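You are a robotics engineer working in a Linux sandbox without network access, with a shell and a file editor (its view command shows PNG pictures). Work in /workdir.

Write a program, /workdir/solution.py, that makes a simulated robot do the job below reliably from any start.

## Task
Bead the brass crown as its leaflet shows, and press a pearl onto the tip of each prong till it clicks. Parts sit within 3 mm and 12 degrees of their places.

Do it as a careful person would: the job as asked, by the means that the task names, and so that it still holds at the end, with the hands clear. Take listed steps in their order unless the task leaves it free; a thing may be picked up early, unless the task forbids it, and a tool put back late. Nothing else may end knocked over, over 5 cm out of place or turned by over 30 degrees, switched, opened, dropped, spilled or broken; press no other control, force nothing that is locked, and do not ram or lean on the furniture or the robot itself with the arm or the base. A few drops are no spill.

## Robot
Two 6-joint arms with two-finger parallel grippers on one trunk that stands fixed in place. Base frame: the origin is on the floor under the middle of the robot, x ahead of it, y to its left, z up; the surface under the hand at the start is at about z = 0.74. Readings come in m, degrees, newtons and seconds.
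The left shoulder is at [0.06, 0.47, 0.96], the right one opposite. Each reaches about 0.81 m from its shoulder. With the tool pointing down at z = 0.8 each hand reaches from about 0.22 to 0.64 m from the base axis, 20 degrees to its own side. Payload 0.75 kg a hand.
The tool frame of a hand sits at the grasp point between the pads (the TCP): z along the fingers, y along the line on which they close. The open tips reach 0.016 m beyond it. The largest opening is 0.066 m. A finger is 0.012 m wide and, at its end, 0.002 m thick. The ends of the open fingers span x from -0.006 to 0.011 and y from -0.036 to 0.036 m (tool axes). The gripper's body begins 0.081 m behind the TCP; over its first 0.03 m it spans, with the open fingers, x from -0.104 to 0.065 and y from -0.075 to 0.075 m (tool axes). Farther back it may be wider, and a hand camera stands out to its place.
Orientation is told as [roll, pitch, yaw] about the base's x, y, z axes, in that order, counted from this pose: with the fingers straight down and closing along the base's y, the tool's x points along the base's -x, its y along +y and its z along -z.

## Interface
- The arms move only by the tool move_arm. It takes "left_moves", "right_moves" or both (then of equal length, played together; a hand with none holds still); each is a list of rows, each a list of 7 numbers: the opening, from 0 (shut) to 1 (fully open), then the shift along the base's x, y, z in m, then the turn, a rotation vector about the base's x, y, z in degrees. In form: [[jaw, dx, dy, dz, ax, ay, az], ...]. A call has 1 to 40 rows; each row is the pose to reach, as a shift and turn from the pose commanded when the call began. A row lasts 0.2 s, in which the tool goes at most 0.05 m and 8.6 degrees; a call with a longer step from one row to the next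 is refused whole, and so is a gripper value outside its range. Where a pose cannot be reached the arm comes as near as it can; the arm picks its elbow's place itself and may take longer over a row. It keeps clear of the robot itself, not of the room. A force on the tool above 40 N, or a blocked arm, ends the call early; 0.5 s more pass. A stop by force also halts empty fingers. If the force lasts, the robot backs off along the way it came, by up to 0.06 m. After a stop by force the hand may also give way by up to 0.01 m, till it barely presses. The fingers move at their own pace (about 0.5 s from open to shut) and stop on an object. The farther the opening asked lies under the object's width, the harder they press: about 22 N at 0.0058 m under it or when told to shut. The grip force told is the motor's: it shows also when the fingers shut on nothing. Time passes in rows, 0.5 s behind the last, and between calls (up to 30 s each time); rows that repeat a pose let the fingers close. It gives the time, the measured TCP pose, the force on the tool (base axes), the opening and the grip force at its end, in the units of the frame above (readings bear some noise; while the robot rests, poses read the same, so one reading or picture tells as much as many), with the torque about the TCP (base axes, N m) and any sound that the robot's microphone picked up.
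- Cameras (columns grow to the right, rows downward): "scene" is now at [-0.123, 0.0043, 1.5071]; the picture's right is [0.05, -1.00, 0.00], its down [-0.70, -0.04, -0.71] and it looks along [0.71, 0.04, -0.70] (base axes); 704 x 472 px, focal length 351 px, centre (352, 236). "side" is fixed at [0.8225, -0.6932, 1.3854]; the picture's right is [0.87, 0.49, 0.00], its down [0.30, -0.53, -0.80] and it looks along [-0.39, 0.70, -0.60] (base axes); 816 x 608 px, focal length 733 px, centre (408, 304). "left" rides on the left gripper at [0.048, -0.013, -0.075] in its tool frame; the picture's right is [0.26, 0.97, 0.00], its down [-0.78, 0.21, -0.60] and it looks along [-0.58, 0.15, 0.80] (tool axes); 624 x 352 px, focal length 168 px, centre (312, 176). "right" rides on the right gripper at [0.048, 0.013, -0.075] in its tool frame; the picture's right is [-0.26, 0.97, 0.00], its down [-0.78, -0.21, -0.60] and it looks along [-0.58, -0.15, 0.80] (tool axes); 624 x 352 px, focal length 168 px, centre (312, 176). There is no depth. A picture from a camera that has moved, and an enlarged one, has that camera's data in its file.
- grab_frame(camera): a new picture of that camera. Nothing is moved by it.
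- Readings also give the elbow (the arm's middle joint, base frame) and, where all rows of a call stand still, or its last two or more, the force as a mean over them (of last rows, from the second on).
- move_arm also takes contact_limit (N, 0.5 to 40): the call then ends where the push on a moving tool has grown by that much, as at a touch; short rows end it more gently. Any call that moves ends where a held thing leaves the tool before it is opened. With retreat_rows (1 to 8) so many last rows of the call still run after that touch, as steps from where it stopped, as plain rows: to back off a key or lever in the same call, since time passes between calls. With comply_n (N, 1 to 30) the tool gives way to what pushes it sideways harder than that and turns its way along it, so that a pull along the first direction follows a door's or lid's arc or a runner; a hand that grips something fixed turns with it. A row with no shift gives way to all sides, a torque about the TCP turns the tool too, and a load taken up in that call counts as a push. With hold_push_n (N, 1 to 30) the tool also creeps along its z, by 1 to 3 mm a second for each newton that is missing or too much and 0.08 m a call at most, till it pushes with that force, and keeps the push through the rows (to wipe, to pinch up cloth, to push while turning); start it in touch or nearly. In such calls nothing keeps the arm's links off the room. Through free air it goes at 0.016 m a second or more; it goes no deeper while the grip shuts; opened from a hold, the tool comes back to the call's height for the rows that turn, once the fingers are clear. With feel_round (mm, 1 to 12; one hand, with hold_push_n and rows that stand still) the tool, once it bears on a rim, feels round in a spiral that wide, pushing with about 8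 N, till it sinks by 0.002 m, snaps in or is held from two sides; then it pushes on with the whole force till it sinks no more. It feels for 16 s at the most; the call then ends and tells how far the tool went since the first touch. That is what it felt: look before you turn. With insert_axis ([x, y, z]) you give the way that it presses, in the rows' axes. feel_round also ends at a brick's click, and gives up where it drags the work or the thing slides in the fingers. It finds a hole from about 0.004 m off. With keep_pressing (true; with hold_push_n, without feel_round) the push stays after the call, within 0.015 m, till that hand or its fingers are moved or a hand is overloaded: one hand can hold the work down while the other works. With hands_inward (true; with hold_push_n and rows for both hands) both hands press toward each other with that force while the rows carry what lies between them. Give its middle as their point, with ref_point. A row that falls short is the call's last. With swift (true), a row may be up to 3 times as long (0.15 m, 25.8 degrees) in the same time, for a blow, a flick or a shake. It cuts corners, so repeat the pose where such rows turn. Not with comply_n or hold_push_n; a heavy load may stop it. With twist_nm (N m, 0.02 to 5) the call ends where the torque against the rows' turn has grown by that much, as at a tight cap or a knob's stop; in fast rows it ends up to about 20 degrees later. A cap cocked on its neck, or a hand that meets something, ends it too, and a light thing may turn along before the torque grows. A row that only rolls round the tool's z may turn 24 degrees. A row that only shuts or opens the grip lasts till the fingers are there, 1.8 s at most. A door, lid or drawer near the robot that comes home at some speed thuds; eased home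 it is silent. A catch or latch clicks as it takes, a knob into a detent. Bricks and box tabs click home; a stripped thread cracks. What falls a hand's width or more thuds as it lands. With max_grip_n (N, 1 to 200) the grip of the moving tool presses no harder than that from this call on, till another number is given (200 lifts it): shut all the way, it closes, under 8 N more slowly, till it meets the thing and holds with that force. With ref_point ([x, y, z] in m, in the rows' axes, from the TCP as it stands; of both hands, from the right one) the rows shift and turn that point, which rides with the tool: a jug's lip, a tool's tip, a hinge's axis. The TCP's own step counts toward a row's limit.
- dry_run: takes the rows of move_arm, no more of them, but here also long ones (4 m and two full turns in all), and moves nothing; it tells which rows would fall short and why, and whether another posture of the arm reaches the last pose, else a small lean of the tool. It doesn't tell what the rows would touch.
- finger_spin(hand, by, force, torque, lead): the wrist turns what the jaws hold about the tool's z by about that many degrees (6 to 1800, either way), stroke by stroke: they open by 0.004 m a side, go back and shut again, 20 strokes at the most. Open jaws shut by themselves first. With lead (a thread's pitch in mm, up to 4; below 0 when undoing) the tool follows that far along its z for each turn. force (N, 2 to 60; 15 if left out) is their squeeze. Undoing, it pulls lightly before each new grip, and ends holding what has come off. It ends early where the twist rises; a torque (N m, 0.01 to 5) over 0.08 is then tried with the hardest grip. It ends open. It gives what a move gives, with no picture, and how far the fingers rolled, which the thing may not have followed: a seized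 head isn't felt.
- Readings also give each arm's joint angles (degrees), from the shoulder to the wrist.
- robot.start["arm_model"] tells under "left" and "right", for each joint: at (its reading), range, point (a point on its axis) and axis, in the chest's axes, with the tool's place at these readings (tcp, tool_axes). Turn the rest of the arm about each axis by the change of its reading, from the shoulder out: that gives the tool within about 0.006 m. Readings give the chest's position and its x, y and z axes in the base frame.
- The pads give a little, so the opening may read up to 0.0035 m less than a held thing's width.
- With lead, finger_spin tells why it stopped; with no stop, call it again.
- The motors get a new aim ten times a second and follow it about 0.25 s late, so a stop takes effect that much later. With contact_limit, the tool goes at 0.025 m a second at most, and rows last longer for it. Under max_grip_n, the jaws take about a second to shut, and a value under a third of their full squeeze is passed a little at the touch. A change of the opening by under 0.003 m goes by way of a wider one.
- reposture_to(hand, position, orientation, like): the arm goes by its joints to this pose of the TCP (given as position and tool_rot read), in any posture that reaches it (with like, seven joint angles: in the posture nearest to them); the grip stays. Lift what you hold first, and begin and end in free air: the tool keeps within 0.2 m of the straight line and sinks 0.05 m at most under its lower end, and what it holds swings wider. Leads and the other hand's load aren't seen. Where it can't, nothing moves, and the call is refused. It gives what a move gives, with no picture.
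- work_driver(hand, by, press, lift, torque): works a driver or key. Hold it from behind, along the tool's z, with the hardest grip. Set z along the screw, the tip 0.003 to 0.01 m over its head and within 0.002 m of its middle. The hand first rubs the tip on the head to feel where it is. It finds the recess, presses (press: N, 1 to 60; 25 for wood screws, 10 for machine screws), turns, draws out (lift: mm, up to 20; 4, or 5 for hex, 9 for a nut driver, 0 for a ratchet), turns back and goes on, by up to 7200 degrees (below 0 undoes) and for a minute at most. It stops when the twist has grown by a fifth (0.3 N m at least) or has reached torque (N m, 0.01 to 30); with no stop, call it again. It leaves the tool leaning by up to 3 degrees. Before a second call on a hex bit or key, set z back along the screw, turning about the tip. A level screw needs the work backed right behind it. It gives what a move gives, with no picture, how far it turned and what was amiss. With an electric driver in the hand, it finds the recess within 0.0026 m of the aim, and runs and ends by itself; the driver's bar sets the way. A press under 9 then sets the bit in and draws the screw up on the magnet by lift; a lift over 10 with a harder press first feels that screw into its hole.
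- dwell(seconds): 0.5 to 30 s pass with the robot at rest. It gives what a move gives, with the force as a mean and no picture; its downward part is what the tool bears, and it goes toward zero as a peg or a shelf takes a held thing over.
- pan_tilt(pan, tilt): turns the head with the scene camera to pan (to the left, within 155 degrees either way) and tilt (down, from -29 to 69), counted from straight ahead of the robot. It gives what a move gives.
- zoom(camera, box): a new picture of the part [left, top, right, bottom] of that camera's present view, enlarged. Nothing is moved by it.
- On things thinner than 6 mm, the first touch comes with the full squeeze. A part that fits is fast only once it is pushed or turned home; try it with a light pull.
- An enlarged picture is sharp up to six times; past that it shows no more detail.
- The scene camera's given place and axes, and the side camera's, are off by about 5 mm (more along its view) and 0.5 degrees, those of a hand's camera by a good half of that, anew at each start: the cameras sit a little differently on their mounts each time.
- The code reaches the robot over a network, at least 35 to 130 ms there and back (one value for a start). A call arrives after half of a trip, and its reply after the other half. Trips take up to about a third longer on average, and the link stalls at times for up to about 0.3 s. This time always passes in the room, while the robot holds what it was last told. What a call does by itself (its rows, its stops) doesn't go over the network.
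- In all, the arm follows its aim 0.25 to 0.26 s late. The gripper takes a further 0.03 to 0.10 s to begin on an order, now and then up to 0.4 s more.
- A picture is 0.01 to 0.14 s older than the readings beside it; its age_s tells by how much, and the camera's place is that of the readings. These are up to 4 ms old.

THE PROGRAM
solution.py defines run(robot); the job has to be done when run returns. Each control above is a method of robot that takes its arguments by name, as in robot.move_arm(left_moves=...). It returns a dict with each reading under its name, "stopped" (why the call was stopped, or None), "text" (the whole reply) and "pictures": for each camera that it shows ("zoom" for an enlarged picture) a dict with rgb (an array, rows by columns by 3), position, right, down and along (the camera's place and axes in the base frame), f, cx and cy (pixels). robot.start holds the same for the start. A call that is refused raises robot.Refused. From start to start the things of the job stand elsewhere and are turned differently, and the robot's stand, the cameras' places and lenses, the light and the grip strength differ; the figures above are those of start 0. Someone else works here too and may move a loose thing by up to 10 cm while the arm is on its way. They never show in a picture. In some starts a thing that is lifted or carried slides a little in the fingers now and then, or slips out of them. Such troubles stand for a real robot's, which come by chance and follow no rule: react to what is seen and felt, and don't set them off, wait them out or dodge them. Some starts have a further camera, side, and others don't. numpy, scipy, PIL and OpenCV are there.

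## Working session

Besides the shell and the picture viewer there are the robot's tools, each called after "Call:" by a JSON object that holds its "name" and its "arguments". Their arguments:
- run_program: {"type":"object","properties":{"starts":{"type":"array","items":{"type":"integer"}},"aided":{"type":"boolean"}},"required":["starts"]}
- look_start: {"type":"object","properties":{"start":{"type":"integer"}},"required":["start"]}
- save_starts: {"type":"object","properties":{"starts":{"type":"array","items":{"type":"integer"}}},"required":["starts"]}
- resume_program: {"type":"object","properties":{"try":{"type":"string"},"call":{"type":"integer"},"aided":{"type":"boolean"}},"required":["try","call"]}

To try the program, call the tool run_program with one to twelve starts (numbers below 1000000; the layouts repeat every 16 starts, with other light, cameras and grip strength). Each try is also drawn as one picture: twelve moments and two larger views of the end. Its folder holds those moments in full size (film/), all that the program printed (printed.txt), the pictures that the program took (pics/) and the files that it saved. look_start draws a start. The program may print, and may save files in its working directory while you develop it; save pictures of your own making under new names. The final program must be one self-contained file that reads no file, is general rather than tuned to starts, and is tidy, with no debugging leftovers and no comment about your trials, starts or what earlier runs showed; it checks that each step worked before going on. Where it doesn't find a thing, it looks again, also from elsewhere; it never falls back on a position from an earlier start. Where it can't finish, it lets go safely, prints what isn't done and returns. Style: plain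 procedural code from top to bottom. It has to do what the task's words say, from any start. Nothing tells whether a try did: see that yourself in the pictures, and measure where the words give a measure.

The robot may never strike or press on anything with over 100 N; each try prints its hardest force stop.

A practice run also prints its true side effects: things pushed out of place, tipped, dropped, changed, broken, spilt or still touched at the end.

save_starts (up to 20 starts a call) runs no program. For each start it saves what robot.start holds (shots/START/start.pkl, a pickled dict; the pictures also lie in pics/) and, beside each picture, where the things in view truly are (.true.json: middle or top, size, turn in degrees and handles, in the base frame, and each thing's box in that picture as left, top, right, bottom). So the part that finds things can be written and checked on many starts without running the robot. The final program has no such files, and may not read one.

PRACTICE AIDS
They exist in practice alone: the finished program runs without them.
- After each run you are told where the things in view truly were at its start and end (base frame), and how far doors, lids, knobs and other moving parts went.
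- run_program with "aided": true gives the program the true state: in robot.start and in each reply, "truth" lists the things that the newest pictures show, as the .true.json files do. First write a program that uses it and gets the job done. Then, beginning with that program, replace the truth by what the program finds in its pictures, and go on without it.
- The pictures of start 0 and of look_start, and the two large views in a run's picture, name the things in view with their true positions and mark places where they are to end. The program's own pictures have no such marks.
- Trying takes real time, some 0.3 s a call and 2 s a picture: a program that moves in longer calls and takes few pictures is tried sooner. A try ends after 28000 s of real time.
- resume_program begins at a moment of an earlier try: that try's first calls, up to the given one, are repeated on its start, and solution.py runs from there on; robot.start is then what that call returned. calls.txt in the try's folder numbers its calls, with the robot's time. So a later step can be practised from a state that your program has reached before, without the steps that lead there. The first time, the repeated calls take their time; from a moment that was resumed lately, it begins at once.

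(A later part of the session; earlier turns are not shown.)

```bash
cd /workdir && ls && wc -l src/*.py && cat src/p0_head.py src/p1_arm.py
```

```text
an1.py
an10.py
an11.py
an12.py
an13.py
an14.py
an2.py
an3.py
an4.py
an5.py
an6.py
an7.py
an8.py
an9.py
ba2.pkl
band.pkl
body.py
build.py
close.pkl
exp.py
expA.py
expB.py
expC.py
kin.py
lib.py
mont.py
pics
plot.py
pnp.pkl
runs
shots
solution.py
src
start0
t1.py
t10.py
t11.py
t12.py
t13.py
t14.py
t2.py
t3.py
t4.py
t5.py
t6.py
t7.py
t8.py
t9.py
tiles.pkl
tiles2.pkl
tools.py
vis0.py
   22 src/dev.py
   78 src/p0_head.py
  246 src/p1_arm.py
  336 src/p2_vision.py
   79 src/p3_setup.py
  145 src/p4_survey.py
  160 src/p5_plan.py
 1066 total
"""Thread the crown's beads onto its prongs and press a pearl onto each tip.

Lengths are in metres and joint angles in degrees. A hand's "toe" is the point midway between
the lowest corners of its two fingertips.
"""
import itertools

import cv2
import numpy as np
from scipy.spatial.transform import Rotation

UP = np.array([0.0, 0.0, 1.0])
TABLE = 0.74

# The leaflet's steps: what goes onto which prong, counted from the robot's left
STEPS = (
    dict(enumerate(("blue", "green", "red", "green", "red", "green", "blue"))),
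    {3: "red"},
    {3: "yellow"},
    dict.fromkeys(range(7), "pearl"),
)

# The arms and grippers
SIDES = {"left": 1, "right": -1}
TOOL_DOWN = np.diag([-1.0, 1.0, -1.0])
WRIST_TO_TOOL = np.array([[0.0, 0.0, 1.0], [0.0, 1.0, 0.0], [-1.0, 0.0, 0.0]])
JOINT_AXES = (2, 1, 1, 0, 1, 0)
LINKS = np.array([[0, 0, 0], [0.05955, 0, 0.3], [0.3, 0, 0], [0, 0, 0], [0, 0, 0], [0.19974, 0, 0]])
JOINT_LOW = np.array([-170, -100, 6, -170, -100, -170])
JOINT_HIGH = np.array([170, 67, 174, 170, 120, 170])
STOP_SCATTER = np.array([0.08, 0.08, 0.15, 0.2, 0.13])
LEAST_STEP = np.array([0.2, 0.2, 0.4, 0.25, 0.15])
FULL_GAP = 0.066
TOE = np.array([0.0071, 0.0, 0.0159])
FINGER = np.array([[-0.2, 1.5, 0.4], [0, 0, 0], [-9.8, 0, 0], [8.2, 18.4, -39.6], [-28.5, 5.3, -40],
                   [12, 5.3, -40]]) / 1000
FINGER_EDGES = (((0, 0.012, 0.014), (0, 0.0053, 0.008)), ((0, 0.0082, 0.01), (0.0016, 0.0184, 0.028)),
                ((-0.0098, -0.0285, -0.035), (0.0015, 0.0065, 0.01)))
BODY_EDGES = ((0.02, 0.075, -0.091), (0.02, 0.075, -0.12), (-0.04, 0.075, -0.091), (0.04, 0.03, -0.087),
              (0.058, 0.03, -0.087), (0.058, 0.03, -0.115), (-0.111, 0.03, -0.09))
CROWN_TILTS = (34, 38, 42, 46)
TABLE_TILTS = (10, 16, 22, 28, 34, 40, 46)

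# The crown, in its own axes: x away from the tall prong, z up from the tops of the cups
CUP_HEIGHT = 0.042
RING = 0.076
PRONG_ANGLES = np.radians(180 + 27 * np.arange(-3, 4))
CUPS = RING * np.c_[np.cos(PRONG_ANGLES), np.sin(PRONG_ANGLES), np.zeros(7)]
PRONG_LENGTHS = np.array([23, 23, 27, 53, 27, 23, 23]) / 1000

STAND_RADIUS, STAND_HEIGHT = 0.097, 0.024

# The trays, in their own axes, and the millimetre grid on which the table is mapped
TRAY_HALF = np.array([0.08, 0.1, 0])
TRAY_FLOOR, TRAY_RIM = 0.006, 0.012
TRAY_PINS = {
    "left": [(x, y, 0) for x in (-0.045, 0, 0.045) for y in (-0.0675, -0.0225, 0.0225, 0.0675)],
    "right": [(0.025 if k % 2 == 0 else -0.025, 0.0225 * k, 0) for k in range(-3, 4)],
}
GRID_X, GRID_Y = np.arange(0.4, 0.8, 0.001), np.arange(-0.6, 0.6, 0.001)

# The parts: their radius at heights above their underside, in millimetres
ROUND_BEAD = ([0, 0.3, 0.9, 1.85, 3.1, 4.6, 6.15, 7.7, 9.25, 10.8, 12.3, 13.55, 14.5, 15.1, 15.4],
              [2.8, 4.06, 5.56, 6.57, 7.19, 7.61, 7.83, 7.88, 7.83, 7.61, 7.19, 6.57, 5.56, 4.06, 2.8])
BIG_BEAD = ([0, 0.38, 1.15, 2.3, 3.85, 5.8, 7.7, 9.6, 11.5, 13.4, 15.35, 16.9, 18.05, 18.82, 19.2],
            [3.74, 4.97, 6.5, 7.66, 8.45, 8.96, 9.2, 9.25, 9.2, 8.96, 8.45, 7.66, 6.5, 4.97, 3.74])
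PROFILES = {
    "blue": ROUND_BEAD,
    "green": ROUND_BEAD,
    "purple": ROUND_BEAD,
    "red": BIG_BEAD,
    "orange": BIG_BEAD,
    "yellow": ([0, 0.22, 0.67, 1.35, 2.25, 3.37, 4.5, 5.6, 6.7, 7.83, 8.95, 9.85, 10.53, 10.98, 11.2],
               [4.3, 5.1, 6.12, 7.0, 7.68, 8.16, 8.38, 8.42, 8.38, 8.16, 7.68, 7.0, 6.12, 5.1, 4.3]),
    "pearl": ([0, 0.92, 2.06, 3.37, 4.8, 6.3, 7.8, 9.25, 10.6, 11.78, 12.74, 13.46, 13.9, 14.05],
              [4.0, 5.17, 6.15, 6.89, 7.35, 7.53, 7.41, 7.0, 6.32, 5.37, 4.23, 2.91, 1.49, 0]),
}

# ---------------------------------------------------------------- geometry

def unit(v):
    return v / np.linalg.norm(v, axis=-1, keepdims=True)


def turn(axis, angle):
    """Rotation by an angle in radians about coordinate axis 0, 1 or 2."""
    i, j = (axis + 1) % 3, (axis + 2) % 3
    matrix = np.eye(3)
    matrix[i, i] = matrix[j, j] = np.cos(angle)
    matrix[j, i] = np.sin(angle)
    matrix[i, j] = -matrix[j, i]
    return matrix


def spin(vector):
    return Rotation.from_rotvec(vector).as_matrix()


def spin_between(start, end):
    return Rotation.from_matrix(end @ start.T).as_rotvec()


def leaning(heading, tilt):
    """Axes of a hand that points down, leaning by tilt toward a compass heading."""
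    return turn(2, np.radians(heading)) @ turn(1, -np.radians(tilt)) @ TOOL_DOWN


def shoulder(arm):
    return np.array([0.06, 0.47 * arm["side"], 0.96])


def bearing(arm, point):
    offset = point - shoulder(arm)
    return np.degrees(np.arctan2(offset[1], offset[0]))


def chain(arm, joints):
    """TCP position, tool axes and Jacobian (per degree) in a posture."""
    signs = np.where(np.array(JOINT_AXES) == 1, 1, -arm["side"])
    angles = np.radians(signs * joints - [0, 0, 90, 0, 0, 0])
    point, axes, pivots, hinges = shoulder(arm), np.eye(3), [], []
    for axis, sign, angle, link in zip(JOINT_AXES, signs, angles, LINKS):
        pivots.append(point)
        hinges.append(sign * axes[:, axis])
        axes = axes @ turn(axis, angle)
        point = point + axes @ link
    jacobian = np.hstack([np.cross(hinges, point - np.array(pivots)), hinges]).T
    return point, axes @ WRIST_TO_TOOL, np.radians(jacobian)


def hand_pose(arm, joints):
    """Where the toe is, and the hand's axes, after calibration."""
    point, axes, _ = chain(arm, joints)
    return point + axes @ arm["toe"], axes @ arm["twist"]


def posture(arm, toe, axes):
    """Joint angles that give the hand this pose, or None where it is out of reach."""
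    tool = axes @ arm["twist"].T
    wrist = toe - tool @ (arm["toe"] + LINKS[5, 0] * UP) - shoulder(arm)
    out, span = np.hypot(*wrist[:2]), np.linalg.norm(wrist)
    upper, fore = np.linalg.norm(LINKS[1]), LINKS[2, 0]
    if not 0.15 < span < upper + fore - 0.008:
        return None
    rise = np.arctan2(wrist[2], out) + np.arccos((upper**2 + span**2 - fore**2) / (2 * upper * span))
    lift = np.arctan2(LINKS[1, 2], LINKS[1, 0]) - rise
    droop = -np.arctan2(wrist[2] - upper * np.sin(rise), out - upper * np.cos(rise))
    swing = np.arctan2(wrist[1], wrist[0])
    rest = (turn(2, swing) @ turn(1, droop)).T @ tool @ WRIST_TO_TOOL.T
    roll = (np.arctan2(rest[1, 0], -rest[2, 0]) + np.pi / 2) % np.pi - np.pi / 2
    rest = turn(0, -roll) @ rest
    pitch = np.arctan2(-rest[2, 0], rest[0, 0])
    twirl = np.arctan2(-rest[1, 2], rest[1, 1])
    side = arm["side"]
    joints = np.degrees([-side * swing, lift, droop - lift + np.pi / 2, -side * roll, pitch, -side * twirl])
    return joints if np.all((joints > JOINT_LOW) & (joints < JOINT_HIGH)) else None


def posture_near(arm, joints, toe, axes):
    """The posture next to the given one that brings the toe to a point, about in these axes."""
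    weights = np.array([1000, 1000, 1000, 60, 60, 60])
    start = joints
    for _ in range(8):
        now, now_axes = hand_pose(arm, joints)
        error = np.r_[toe - now, spin_between(now_axes, axes)] * weights
        rows = np.vstack([chain(arm, joints)[2] * weights[:, None], 0.06 * np.eye(6)])
        joints = joints + np.linalg.lstsq(rows, np.r_[error, 0.06 * (start - joints)], rcond=None)[0]
    return joints


def toe_of(arm):
    return hand_pose(arm, arm["now"])[0]


def shifted(arm, joints, shift):
    toe, axes = hand_pose(arm, joints)
    return posture_near(arm, joints, toe + shift, axes)


# ---------------------------------------------------------------- moving the soft arms

def read_pose(reply, name):
    axes = Rotation.from_euler("xyz", reply[name + "_tool_rot"], degrees=True).as_matrix()
    return np.array(reply[name + "_position"]), axes @ TOOL_DOWN


def take_readings(cell, reply):
    """Store a reply's readings; the coarse joint angles are sharpened by the finer pose."""
    weights = np.r_[[12000] * 3, [1150] * 3]
    for name, arm in cell["arms"].items():
        if name + "_position" not in reply:
            continue
        joints = np.delete(reply[name + "_joint angles"], 2)
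        point, axes = read_pose(reply, name)
        now, now_axes, jacobian = chain(arm, joints)
        error = np.r_[point - now, spin_between(now_axes, axes)] * weights
        rows = np.vstack([jacobian * weights[:, None], 33 * np.eye(6)])
        arm["now"] = joints + np.linalg.lstsq(rows, np.r_[error, np.zeros(6)], rcond=None)[0]
        arm["gap"] = reply[name + "_finger_gap"]
    cell["heard"] += " " + str(reply.get("heard") or "")
    cell["reply"] = reply  #dbg


def lead(arm, joints, way):
    """How far a command must lie off a posture to bear the weight and beat friction one way."""
    point, _, jacobian = chain(arm, joints)
    far = (np.hypot(*(point - shoulder(arm))[:2]) - 0.35) / 0.33
    sag = -np.degrees(jacobian[2]) * [0, 0, 1.17, 1.5, 1.5, 0] + [0, 0.5 + 0.85 * far, 0, 0, 0, 0]
    band = np.array([0.17, 0.5 + 0.5 * far, 0.4, 0.3, 0.2, 0.25])
    return band * way - sag


def anchor(cell, arm, joints):
    """Go to a posture by the joints, so that the arm's command is known exactly again."""
    aim = joints + lead(arm, joints, 0)
    point, axes, _ = chain(arm, aim)
    angles = Rotation.from_matrix(axes @ TOOL_DOWN).as_euler("xyz", degrees=True)
    take_readings(cell, cell["robot"].reposture_to(
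        hand=arm["name"], position=point.tolist(), orientation=angles.tolist(),
        like=np.insert(aim, 2, 0).tolist()))
    arm["aim"] = aim


def play(cell, arm, aims, jaw=None):
    """Send joint commands as rows. Tells whether all of them were played."""
    arm["jaw"] = arm["jaw"] if jaw is None else jaw
    for first in range(0, len(aims), 40):
        start, start_axes, _ = chain(arm, arm["aim"])
        rows = []
        for aim in aims[first:first + 40]:
            point, axes, _ = chain(arm, aim)
            rows.append(np.r_[arm["jaw"], point - start, np.degrees(spin_between(start_axes, axes))].tolist())
        before = arm["now"], arm["aim"]  #dbg
        reply = cell["robot"].move_arm(**{arm["name"] + "_moves": rows})
        take_readings(cell, reply)
        arm["aim"] = aim
        note("play", hand=arm["name"], before=before, aims=aims[first:first + 40], now=arm["now"])  #dbg
        if reply["stopped"] or "out of reach" in reply["text"]:
            print("stopped:", reply["stopped"], reply["text"][:300])  #dbg
            anchor(cell, arm, arm["now"])
            return False
    if abs(arm["now"][3] - arm["aim"][3]) > 2.5 + 25 / max(abs(arm["now"][4]), 2):
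        print("wrist drift", arm["now"], arm["aim"])  #dbg
        anchor(cell, arm, arm["now"])
    return True


def stretch(arm, start, end, pace):
    """Postures along a smooth joint move, about one pace of the hand apart."""
    (a, a_axes), (b, b_axes) = hand_pose(arm, start), hand_pose(arm, end)
    length = max(np.linalg.norm(b - a) / pace, np.linalg.norm(spin_between(a_axes, b_axes)) / 0.08,
                 np.abs(end - start).max() / 9, abs(end[0] - start[0]) / 2.4)
    steps = np.linspace(0, 1, int(1.15 * length) + 3)
    steps = np.sin(np.pi / 2 * steps)**2
    path = start + np.outer(steps, end - start)
    # The forearm and the hand don't turn against each other while the wrist is straight.
    bent = np.minimum(np.abs(path[1:, 4]), np.abs(path[:-1, 4])).clip(0.01, 8)**2
    bent = np.r_[0, np.cumsum(bent * np.diff(steps))]
    late = (bent / bent[-1] - steps) * (end[3] - start[3])
    return path + np.outer(late, [0, 0, 0, 1, 0, -1])


def move(cell, arm, goals, jaw=None, pace=0.025):
    """Lead the measured joints through these postures."""
    aims, start = [], arm["now"]
    for goal in goals:
        way = np.sign(goal - start) * (np.abs(goal - start) > 0.02)
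        aims += [joints + lead(arm, joints, way) for joints in stretch(arm, start, goal, pace)]
        start = goal
    return play(cell, arm, aims, jaw)


def glide(cell, arm, shift, pace):
    """Shift the hand along a straight line, one pace to a row."""
    count = int(np.linalg.norm(shift) / pace) + 1
    path = [shifted(arm, arm["now"], shift * min(k / count, 1)) for k in range(count + 2)]
    way = np.sign(path[-1] - path[0]) * (np.abs(path[-1] - path[0]) > 0.02)
    return play(cell, arm, [joints + lead(arm, joints, way) for joints in path])


def set_jaw(cell, arm, jaw, rows=3):
    """Open or shut the fingers while every joint rests in the middle of its friction."""
    return play(cell, arm, [arm["now"] + lead(arm, arm["now"], 0)] * rows, jaw)


def nudge(arm, error, measure):
    """The joint step that best removes an error of the toe, given how joints stick and scatter."""
    jacobian = chain(arm, arm["now"])[2][:, :5]
    effect = np.vstack([measure @ jacobian[:3], 14 * jacobian[3:]])
    wanted = np.r_[measure @ error, np.zeros(3)]
    best, best_cost = np.zeros(5), wanted @ wanted
    for used in itertools.product((False, True), repeat=5):
        used = np.array(used)
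        if not used.any():
            continue
        step = np.zeros(5)
        step[used] = np.linalg.lstsq(effect[:, used], wanted, rcond=None)[0]
        real = np.sign(step) * np.maximum(np.abs(step), LEAST_STEP)
        cost = np.sum((effect @ real - wanted)**2) + np.sum((effect * STOP_SCATTER * used)**2)
        if cost < best_cost:
            best, best_cost = step, cost
    if not best.any():
        best = np.linalg.lstsq(effect, wanted, rcond=None)[0]
    return np.r_[best, 0]


def settle(cell, arm, toe, directions, slack, tries=8):
    """Nudge the toe to a point till it is within the slack along each of three directions."""
    measure = directions / np.array(slack)[:, None]
    for attempt in range(tries + 1):
        error = toe - hand_pose(arm, arm["now"])[0]
        note("settle", hand=arm["name"], attempt=attempt, error=directions @ error, slack=slack)  #dbg
        if np.abs(measure @ error).max() <= 1:
            return True
        if attempt == tries or not move(cell, arm, [arm["now"] + nudge(arm, error, measure)]):
            return False


def hand_directions(arm):
    """Rows: level and ahead of the hand, level and along its closing line, and up."""
    across = unit(hand_pose(arm, arm["now"])[1][:, 1] * [1, 1, 0])
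    return np.array([np.cross(across, UP), across, UP])
```

```bash
cd /workdir && cat src/p2_vision.py src/p3_setup.py
```

```text
# ---------------------------------------------------------------- pictures

def picture_axes(picture):
    u, _, v = np.linalg.svd(np.array([picture["right"], picture["down"], picture["along"]]).T)
    return u @ v


def camera(cell, name):
    """The calibrated pose and the lens of a camera as it stands now."""
    if name == "scene":
        return dict(cell["head"])
    arm = cell["arms"][name]
    point, axes, _ = chain(arm, arm["now"])
    return dict(arm["optics"], eye=point + axes @ arm["eye"], axes=axes @ arm["lens"])


def project(view, points):
    local = (points - view["eye"]) @ view["axes"]
    return view["f"] * local[..., :2] / np.maximum(local[..., 2:], 1e-3) + view["centre"]


def pixels_per_mm(view, points):
    return view["f"] / np.maximum((points - view["eye"]) @ view["axes"][:, 2], 1e-3) / 1000


def onto_level(view, pixels, height):
    """Where the rays through these pixels meet a level plane."""
    flat = (pixels - view["centre"]) / view["f"]
    rays = np.concatenate([flat, np.ones_like(flat[..., :1])], axis=-1) @ view["axes"].T
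    return view["eye"] + rays * (height - view["eye"][2]) / np.minimum(rays[..., 2:], -1e-3)


def snap(cell, name, points, margin):
    """An enlarged picture that shows these points with a margin around them."""
    whole = camera(cell, name)
    points = np.reshape(points, (-1, 3))
    pixels, pad = project(whole, points), 1000 * margin * pixels_per_mm(whole, points)[:, None]
    low, high, size = (pixels - pad).min(0), (pixels + pad).max(0), 2 * whole["centre"]
    span = size * np.clip(((high - low) / size).max(), 1 / 6, 1)
    low = np.clip((low + high - span) / 2, 0, size - span)
    reply = cell["robot"].zoom(camera=name, box=np.r_[low, low + span].tolist())
    take_readings(cell, reply)
    picture = reply["pictures"]["zoom"]
    view = dict(camera(cell, name), rgb=picture["rgb"], f=picture["f"],
                centre=np.array([picture["cx"], picture["cy"]]))
    note("snap", name=name, view=dict(view), truth=reply.get("truth"), arm=dict(cell["arms"].get(name, {})), n=cell["robot"].n)  #dbg
    return prepared(view)


def ramp(values, low, high):
    return np.clip((values - low) / (high - low), 0, 1)


def prepared(view):
    """Add a smoothed picture, and maps of how much each pixel looks like each colour."""
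    smooth = cv2.GaussianBlur(view["rgb"].astype(np.float32), (0, 0), 0.7)
    hue, sat, val = cv2.split(cv2.cvtColor(smooth / 255, cv2.COLOR_RGB2HSV))

    def tint(middle, half, soft):
        return ramp(-np.abs((hue - middle + 180) % 360 - 180), -half - soft, -half)

    view["smooth"] = smooth
    view["hidden"] = np.zeros(hue.shape, np.float32)
    view["maps"] = {
        "brass": np.maximum(tint(49, 13, 6) * ramp(sat + 0.25 * ramp(val, 0.9, 1), 0.27, 0.42),
                            tint(55, 15, 10) * ramp(val, 0.96, 0.99)),
        "red": tint(354, 14, 10) * ramp(sat, 0.2, 0.55),
        "green": tint(142, 26, 14) * ramp(sat, 0.2, 0.5),
        "blue": tint(222, 15, 12) * ramp(sat, 0.25, 0.62),
        "yellow": tint(52, 10, 8) * ramp(sat, 0.2, 0.55),
        "orange": tint(23, 8, 6) * ramp(sat, 0.55, 0.7),
        "purple": tint(277, 22, 8) * ramp(sat, 0.25, 0.4),
        "teal": tint(185, 14, 6) * ramp(sat, 0.36, 0.5),
        "wood": tint(29, 11, 6) * ramp(sat, 0.2, 0.32),
        "white": ramp(-sat, -0.36, -0.2) * ramp(val, 0.3, 0.45),
        "finger": ramp(-val, -0.55, -0.4) * ramp(-sat, -0.4, -0.25),
        "pearl": (smooth * np.float32([1, 1.05, 1.2])).min(2) / 25,
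    }
    return view


def sample(image, pixels):
    pixels = (pixels - 0.5).astype(np.float32)
    return cv2.remap(image, pixels[..., 0], pixels[..., 1], cv2.INTER_LINEAR, borderMode=cv2.BORDER_REPLICATE)


def in_sight(view, pixels):
    height, width = view["hidden"].shape
    inside = np.all((pixels > 3) & (pixels < [width - 3, height - 3]), axis=-1)
    return inside & (sample(view["hidden"], pixels[None])[0] < 0.1)


def hide(view, body):
    """Mark the pixels of a convex body, so that no other outline is sought there."""
    hull = cv2.convexHull(project(view, body).clip(-5000, 5000).astype(np.int32))
    cv2.fillConvexPoly(view["hidden"], hull, 1.0)
    cv2.polylines(view["hidden"], [hull], True, 1.0, 7)


# ---------------------------------------------------------------- models and their outlines

def silhouette(view, body, pose, count):
    """Points along the outline of a convex body, and their outward normals in the picture."""
    pixels = project(view, body @ pose[0].T + pose[1])
    ring = cv2.convexHull(pixels.astype(np.float32), returnPoints=False)[:, 0]
    ring = np.r_[ring, ring[0]]
    sides = np.diff(pixels[ring], axis=0)
    run = np.r_[0, np.cumsum(np.linalg.norm(sides, axis=1))]
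    marks = (np.arange(count) + 0.5) / count * run[-1]
    points = np.column_stack([np.interp(marks, run, body[ring, k]) for k in range(3)])
    return points, unit(sides[np.searchsorted(run, marks) - 1][:, ::-1] * [1, -1])


def part_body(kind):
    """Points on a part's surface, counted from the middle of its underside."""
    heights, radii = np.array(PROFILES[kind]) / 1000
    angles = np.radians(np.arange(0, 360, 10))
    return np.column_stack([np.outer(radii, np.cos(angles)).ravel(), np.outer(radii, np.sin(angles)).ravel(),
                            np.repeat(heights, len(angles))])


def part_height(kind):
    return PROFILES[kind][0][-1] / 1000


def part_radius(kind):
    return max(PROFILES[kind][1]) / 1000


def part_outline(view, pose, kind):
    points, normals = silhouette(view, part_body(kind), pose, 72)
    return points, normals, np.full(len(points), kind)


def finger_bodies(gap):
    return [(FINGER + [0, gap / 2, 0]) * [1, side, 1] for side in (1, -1)]


def finger_outline(view, pose, gap):
    points, normals = map(np.vstack, zip(*[silhouette(view, body, pose, 220) for body in finger_bodies(gap)]))
    near = points[:, 2] > -0.016
    return points[near], normals[near], np.full(near.sum(), "finger")


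def crown_outline(view, pose, _=None):
    """Points on the edges of the crown's gems, band, cups and prongs."""
    eye = (view["eye"] - pose[1]) @ pose[0]
    pieces = []

    def add(points, outward, across, colour):
        pieces.append((points, outward, np.cross(outward, across), np.full(len(points), colour)))

    circle = np.radians(np.arange(0, 360, 30))
    for gem in range(72):
        out = -np.array([np.cos(np.radians(5 * gem)), np.sin(np.radians(5 * gem)), 0])
        middle = 0.07586 * out - 0.01494 * UP
        sight = unit(eye - middle)
        if sight @ out > 0.35:
            side = unit(np.cross(sight, UP))
            rim = np.outer(np.cos(circle), side) + np.outer(np.sin(circle), np.cross(sight, side))
            foot = 0.985 * unit(rim - np.outer(rim @ out, out)) + 0.172 * out
            edge = np.where((rim @ out > 0.172)[:, None], rim, foot)
            add(middle + 0.00215 * edge, rim, sight, ("red", "white", "green", "white")[gem % 4])
    angles = np.radians(np.arange(0, 360, 2.5))
    out = np.c_[np.cos(angles), np.sin(angles), 0 * angles]
    out = out[np.abs(angles[:, None] - PRONG_ANGLES).min(1) > 0.13]
    facing = (unit((eye - RING * out)[:, :2]) * out[:, :2]).sum(1)
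    add(0.07536 * out[facing > 0.3] - 0.0029 * UP, -out[facing > 0.3], UP, "brass")
    add(0.07623 * out[facing < -0.15] - 0.0029 * UP, out[facing < -0.15], UP, "brass")
    for cup, length in zip(CUPS, PRONG_LENGTHS):
        sight = unit(eye - cup)
        side = unit(np.cross(sight, UP))
        shaft = cup + np.outer(np.arange(0.007, length - 0.002, 0.0017), UP)
        for sign in (1, -1):
            add(shaft + sign * 0.0012 * side, np.tile(sign * side, (len(shaft), 1)), sight, "brass")
        add(np.tile(cup + (length - 0.00015) * UP, (2, 1)), np.tile(UP, (2, 1)), sight, "brass")
        arc = np.radians([-70, -55, -40, 40, 55, 70])
        rim = np.outer(np.cos(arc), np.cross(side, UP)) + np.outer(np.sin(arc), side)
        add(cup + 0.00575 * rim, rim, UP, "brass")
    points, outward, along, colours = map(np.concatenate, zip(*pieces))

    def in_picture(direction):
        return np.subtract(*project(view, np.array([points + 1e-4 * direction, points]) @ pose[0].T + pose[1]))

    normals = unit(in_picture(along)[:, ::-1] * [1, -1])
    return points, normals * np.sign((normals * in_picture(outward)).sum(1))[:, None], colours


# ---------------------------------------------------------------- fitting models to pictures

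def slide(view, outline, detail, pose, reach):
    """Slide a model across the picture to where most of its edges show. Gives pose and share."""
    points, normals, colours = outline(view, pose, detail)
    points = points @ pose[0].T + pose[1]
    scale = np.median(pixels_per_mm(view, points))
    step = max(1, round(0.5 * scale))
    span = int(1000 * reach * scale / step)
    height, width = np.array(view["hidden"].shape) // step
    spots = (project(view, points) // step).astype(int) + span
    usable = np.all((spots >= 0) & (spots < [width + 2 * span, height + 2 * span]), axis=1)
    sectors = np.round(np.arctan2(normals[:, 1], normals[:, 0]) / np.radians(45)) % 8
    grid = np.dstack(np.meshgrid(np.arange(width), np.arange(height))) + 0.5

    def small(image):
        return cv2.resize(image[:height * step, :width * step], (width, height), interpolation=cv2.INTER_AREA)

    scores = np.zeros((2 * span + 1, 2 * span + 1), np.float32)
    for colour, sector in sorted(set(zip(colours[usable], sectors[usable]))):
        likeness = small(view["maps"][colour])
        across = max(1.2, 0.8 * scale / step) * turn(2, np.radians(45 * sector))[:2, 0]
        falls = np.clip(sample(likeness, grid - across) - sample(likeness, grid + across), 0, 1)
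        falls = cv2.GaussianBlur(falls * (1 - small(view["hidden"])), (0, 0), 0.8)
        falls = np.pad(falls, 2 * span)
        for column, row in spots[usable & (colours == colour) & (sectors == sector)]:
            scores += falls[row:row + 2 * span + 1, column:column + 2 * span + 1]
    off = np.linspace(-1, 1, 2 * span + 1)**2
    row, column = np.unravel_index((scores * (1 - 0.25 * (off + off[:, None]))).argmax(), scores.shape)
    shift = np.array([column - span, row - span, 0]) * step / scale / 1000
    return (pose[0], pose[1] + view["axes"] @ shift), scores[row, column] / len(points)


def find_edges(view, pixels, normals, colours, reach, scale):
    """Seek each outline point's edge along its normal. Gives the edges and which were found."""
    offsets = np.arange(-max(2, round(reach * scale)), max(2, round(reach * scale)) + 0.01, 0.5)

    def along(image, shift, chosen=slice(None)):
        return sample(image, pixels[chosen, None] + normals[chosen, None] * (offsets[:, None] + shift))

    contrast = np.linalg.norm(along(view["smooth"], 0.5) - along(view["smooth"], -0.5), axis=2)
    fall = np.zeros_like(contrast)
    for colour in set(colours):
        likeness, chosen = view["maps"][colour], colours == colour
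        for depth in (max(2, 0.3 * scale), max(3, 0.7 * scale)):
            fall[chosen] += (along(likeness, -depth, chosen) - along(likeness, depth, chosen)) / 2
    scores = contrast * ramp(fall, 0.15, 0.5) * np.exp(-0.5 * (offsets / (offsets[-1] + 1))**2)
    each = np.arange(len(pixels))
    window = np.clip(scores.argmax(1), 2, len(offsets) - 3)[:, None] + np.arange(-2, 3)
    peak = np.clip(window[each, contrast[each[:, None], window].argmax(1)], 1, len(offsets) - 2)
    before, top, after = (contrast[each, peak + k] for k in (-1, 0, 1))
    between = np.clip(0.5 * (before - after) / np.minimum(before - 2 * top + after, -1e-6), -1, 1)
    edges = pixels + normals * (offsets[peak] + 0.5 * between)[:, None]
    return edges, (scores.max(1) > 3) & (top >= before) & (top >= after) & in_sight(view, edges)


def fit(view, outline, detail, pose, free_turn, reaches=(2.5, 1.8, 1.2, 0.8, 0.6)):
    """Draw a model onto the edges next to it, seeking them within so many millimetres.

    free_turn (degrees) is about how far it may turn. Gives the pose, the number of outline
    points that lie on an edge, and the number that are in sight.
    """
    first = pose
    for reach in reaches:
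        points, normals, colours = outline(view, pose, detail)
        placed = points @ pose[0].T + pose[1]
        pixels, scale = project(view, placed), np.median(pixels_per_mm(view, placed))
        edges, found = find_edges(view, pixels, normals, colours, reach, scale)
        if found.sum() < 12:
            return pose, 0, len(points)
        middle = placed[found].mean(0)
        turned = spin_between(first[0], pose[0])

        def misfit(x):
            moved = (placed[found] - middle) @ spin(x[:3]).T + middle + x[3:]
            return np.r_[((project(view, moved) - edges[found]) * normals[found]).sum(1), 50 * x[3:]]

        x, noise = np.zeros(6), max(0.45, 0.2 * reach * scale)
        slopes = np.column_stack([misfit(d) - misfit(x) for d in 1e-6 * np.eye(6)]) / 1e-6
        hold = np.eye(3, 6) / np.radians(free_turn)
        for _ in range(6):
            errors = misfit(x)
            weights = 1 / np.sqrt(1 + (errors / noise)**2)
            x = x - np.linalg.lstsq(np.vstack([slopes * weights[:, None], hold]),
                                    np.r_[errors * weights, hold[:, :3] @ (x[:3] + turned)], rcond=None)[0]
        pose = spin(x[:3]) @ pose[0], spin(x[:3]) @ (pose[1] - middle) + middle + x[3:]
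    good = np.abs(misfit(x)[:-3]) < max(1.0, 0.15 * scale)
    view["fit"] = dict(pixels=pixels, edges=edges[found], good=good, errors=misfit(x)[:-3])  #dbg
    return pose, int(good.sum()), int(in_sight(view, pixels).sum())


def find_crown(view, pose, reach):
    """The crown's pose from a rough guess, trying other distances and turns, or None."""
    sight = unit(pose[1] - view["eye"])
    best, best_share = None, 0.45
    for depth, roll in itertools.product((0, -0.012, 0.012), (0, -2.5, 2.5)):
        guess = spin(np.radians(roll) * sight) @ pose[0], pose[1] + depth * sight
        guess, _ = slide(view, crown_outline, None, guess, reach)
        guess, good, seen = fit(view, crown_outline, None, guess, 3, (4, 3, 2.5, 1.8, 1.2, 0.8, 0.6))
        if good > max(80, best_share * seen):
            best, best_share = guess, good / seen
        if best_share > 0.66:
            break
    note("crownfit", pose=best, share=best_share, seen=seen)  #dbg
    return best


def fit_part(view, kind, pose, reaches=(1.5, 0.6, 0.25)):
    """Shift and size a part's outline till it runs along an edge all round, however faint.

    Gives the pose and the share of the visible outline that lies on an edge.
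    """
    body, shades = part_body(kind), np.log(view["smooth"] + 30)
    for reach in reaches:
        points, normals = silhouette(view, body, pose, 120)
        points = points @ pose[0].T + pose[1]
        pixels, scale = project(view, points), pixels_per_mm(view, points).mean()
        step = max(reach * scale / 8, 0.1)
        offsets = step * np.arange(-40, 41)
        rays = pixels[:, None] + normals[:, None] * offsets[:, None]

        def change(width):
            return np.linalg.norm(sample(shades, rays + normals[:, None] * width / 2)
                                  - sample(shades, rays - normals[:, None] * width / 2), axis=2)

        slope = change(max(1.0, step))
        around = np.mean([np.roll(slope, round(k / step), 1) for k in (-2.5, -1.5, 1.5, 2.5)], axis=0)
        scores = np.clip((slope - 0.6 * around) / (slope + 0.03), 0, 1) * ramp(slope, 0, 0.06)
        if kind != "pearl":
            scores *= 1 - 0.7 * sample(view["maps"][kind], rays + normals[:, None] * max(2.5, 0.3 * scale))
        seen = in_sight(view, pixels)
        if seen.sum() < 30:
            return pose, 0
        moves = np.array(list(itertools.product(range(-8, 9), repeat=3)))
        picks = np.rint(moves @ np.c_[normals, np.ones(120)][seen].T).astype(int) + 40
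        totals = scores[np.flatnonzero(seen), picks].mean(1)
        weights = np.clip(totals - 0.97 * totals.max(), 0, None) + 1e-9 * (totals == totals.max())
        right, down, growth = step * weights @ moves / weights.sum()
        middle = points.mean(0)
        spot = project(view, middle) + [right, down]
        depth = (middle - view["eye"]) @ view["axes"][:, 2]
        depth /= 1 + growth / ((pixels - pixels.mean(0)) * normals).sum(1).mean()
        goal = view["eye"] + depth * view["axes"] @ np.r_[(spot - view["centre"]) / view["f"], 1]
        pose = pose[0], pose[1] + goal - middle
    view["scores"] = scores  #dbg
    return pose, totals.max()


# ---------------------------------------------------------------- getting ready

def optics(picture):
    return dict(f=picture["f"], centre=np.array([picture["cx"], picture["cy"]]))


def new_arm(start, name):
    point, axes = read_pose(start, name)
    picture = start["pictures"][name]
    return dict(name=name, side=SIDES[name], jaw=1.0, errors=[], toe=TOE, twist=np.eye(3), optics=optics(picture),
                eye=axes.T @ (picture["position"] - point), lens=axes.T @ picture_axes(picture))


def rest_posture(arm):
    return posture(arm, np.array([0.3, 0.47 * arm["side"], 0.95]), leaning(0, 5))


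def aim_head(cell):
    cell["robot"].pan_tilt(pan=0, tilt=48)
    picture = cell["robot"].grab_frame(camera="scene")["pictures"]["scene"]
    cell["head"] = dict(optics(picture), eye=np.array(picture["position"]), axes=picture_axes(picture))


def calibrate_fingers(cell, arm):
    """Find where the fingertips truly are in the hand's own picture."""
    toe, axes = hand_pose(arm, arm["now"])
    view = snap(cell, arm["name"], [toe + side * 0.034 * axes[:, 1] for side in (1, -1)], 0.016)
    point, tool, _ = chain(arm, arm["now"])
    pose, _ = slide(view, finger_outline, arm["gap"], (tool @ arm["twist"], point + tool @ arm["toe"]), 0.012)
    pose, good, seen = fit(view, finger_outline, arm["gap"], pose, 0.2, (4, 2.5, 1.5, 1, 0.6, 0.4))
    print("fingers", arm["name"], good, seen, tool.T @ (pose[1] - point) - TOE)  #dbg
    if good < max(50, 0.5 * seen):
        return False
    arm["toe"], arm["twist"] = tool.T @ (pose[1] - point), tool.T @ pose[0]
    return True


def hide_hand(view, arm):
    toe, axes = hand_pose(arm, arm["now"])
    for body in finger_bodies(arm["gap"]):
        hide(view, body @ axes.T + toe)


def calibrate_head(cell):
    """Find the crown, and correct the head camera so that it sees it level and at its height."""
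    ahead = np.array([0.57, 0, TABLE + CUP_HEIGHT])
    seen = find_crown(snap(cell, "scene", ahead, 0.19), (np.eye(3), ahead), 0.15)
    if seen is not None:
        seen = find_crown(snap(cell, "scene", seen[1], 0.09), seen, 0.01)
    if seen is None:
        return False
    head = cell["head"]
    level = spin(0.6 * np.cross(seen[0][:, 2], UP))
    middle = head["eye"] + level @ (seen[1] - head["eye"])
    sight = unit(middle - head["eye"])
    shift = (sight + UP * sight[2]) * (ahead[2] - middle[2]) / (2 * sight[2])
    head.update(axes=level @ head["axes"], eye=head["eye"] + shift)
    cell["crown"] = turn(2, np.arctan2(seen[0][1, 0], seen[0][0, 0])), middle + shift
    cell["stand"] = middle + shift
    return True


def calibrate_hand(cell, arm):
    """Look at the crown, and correct the hand so that it sees it where the head does."""
    axes, middle = cell["crown"]
    toe = middle - 0.09 * unit((middle - shoulder(arm)) * [1, 1, 0]) + 0.085 * UP
    move(cell, arm, [posture(arm, toe, leaning(bearing(arm, toe), 38))])
    view = snap(cell, arm["name"], middle + CUPS @ axes.T, 0.04)
    hide_hand(view, arm)
    seen = find_crown(view, cell["crown"], 0.03)
    if seen is None:
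        return False
    point, tool, _ = chain(arm, arm["now"])
    for place, turned in (("toe", "twist"), ("eye", "lens")):
        moved = middle + axes @ seen[0].T @ (point + tool @ arm[place] - seen[1])
        arm[place], arm[turned] = tool.T @ (moved - point), tool.T @ axes @ seen[0].T @ tool @ arm[turned]
    return True
```

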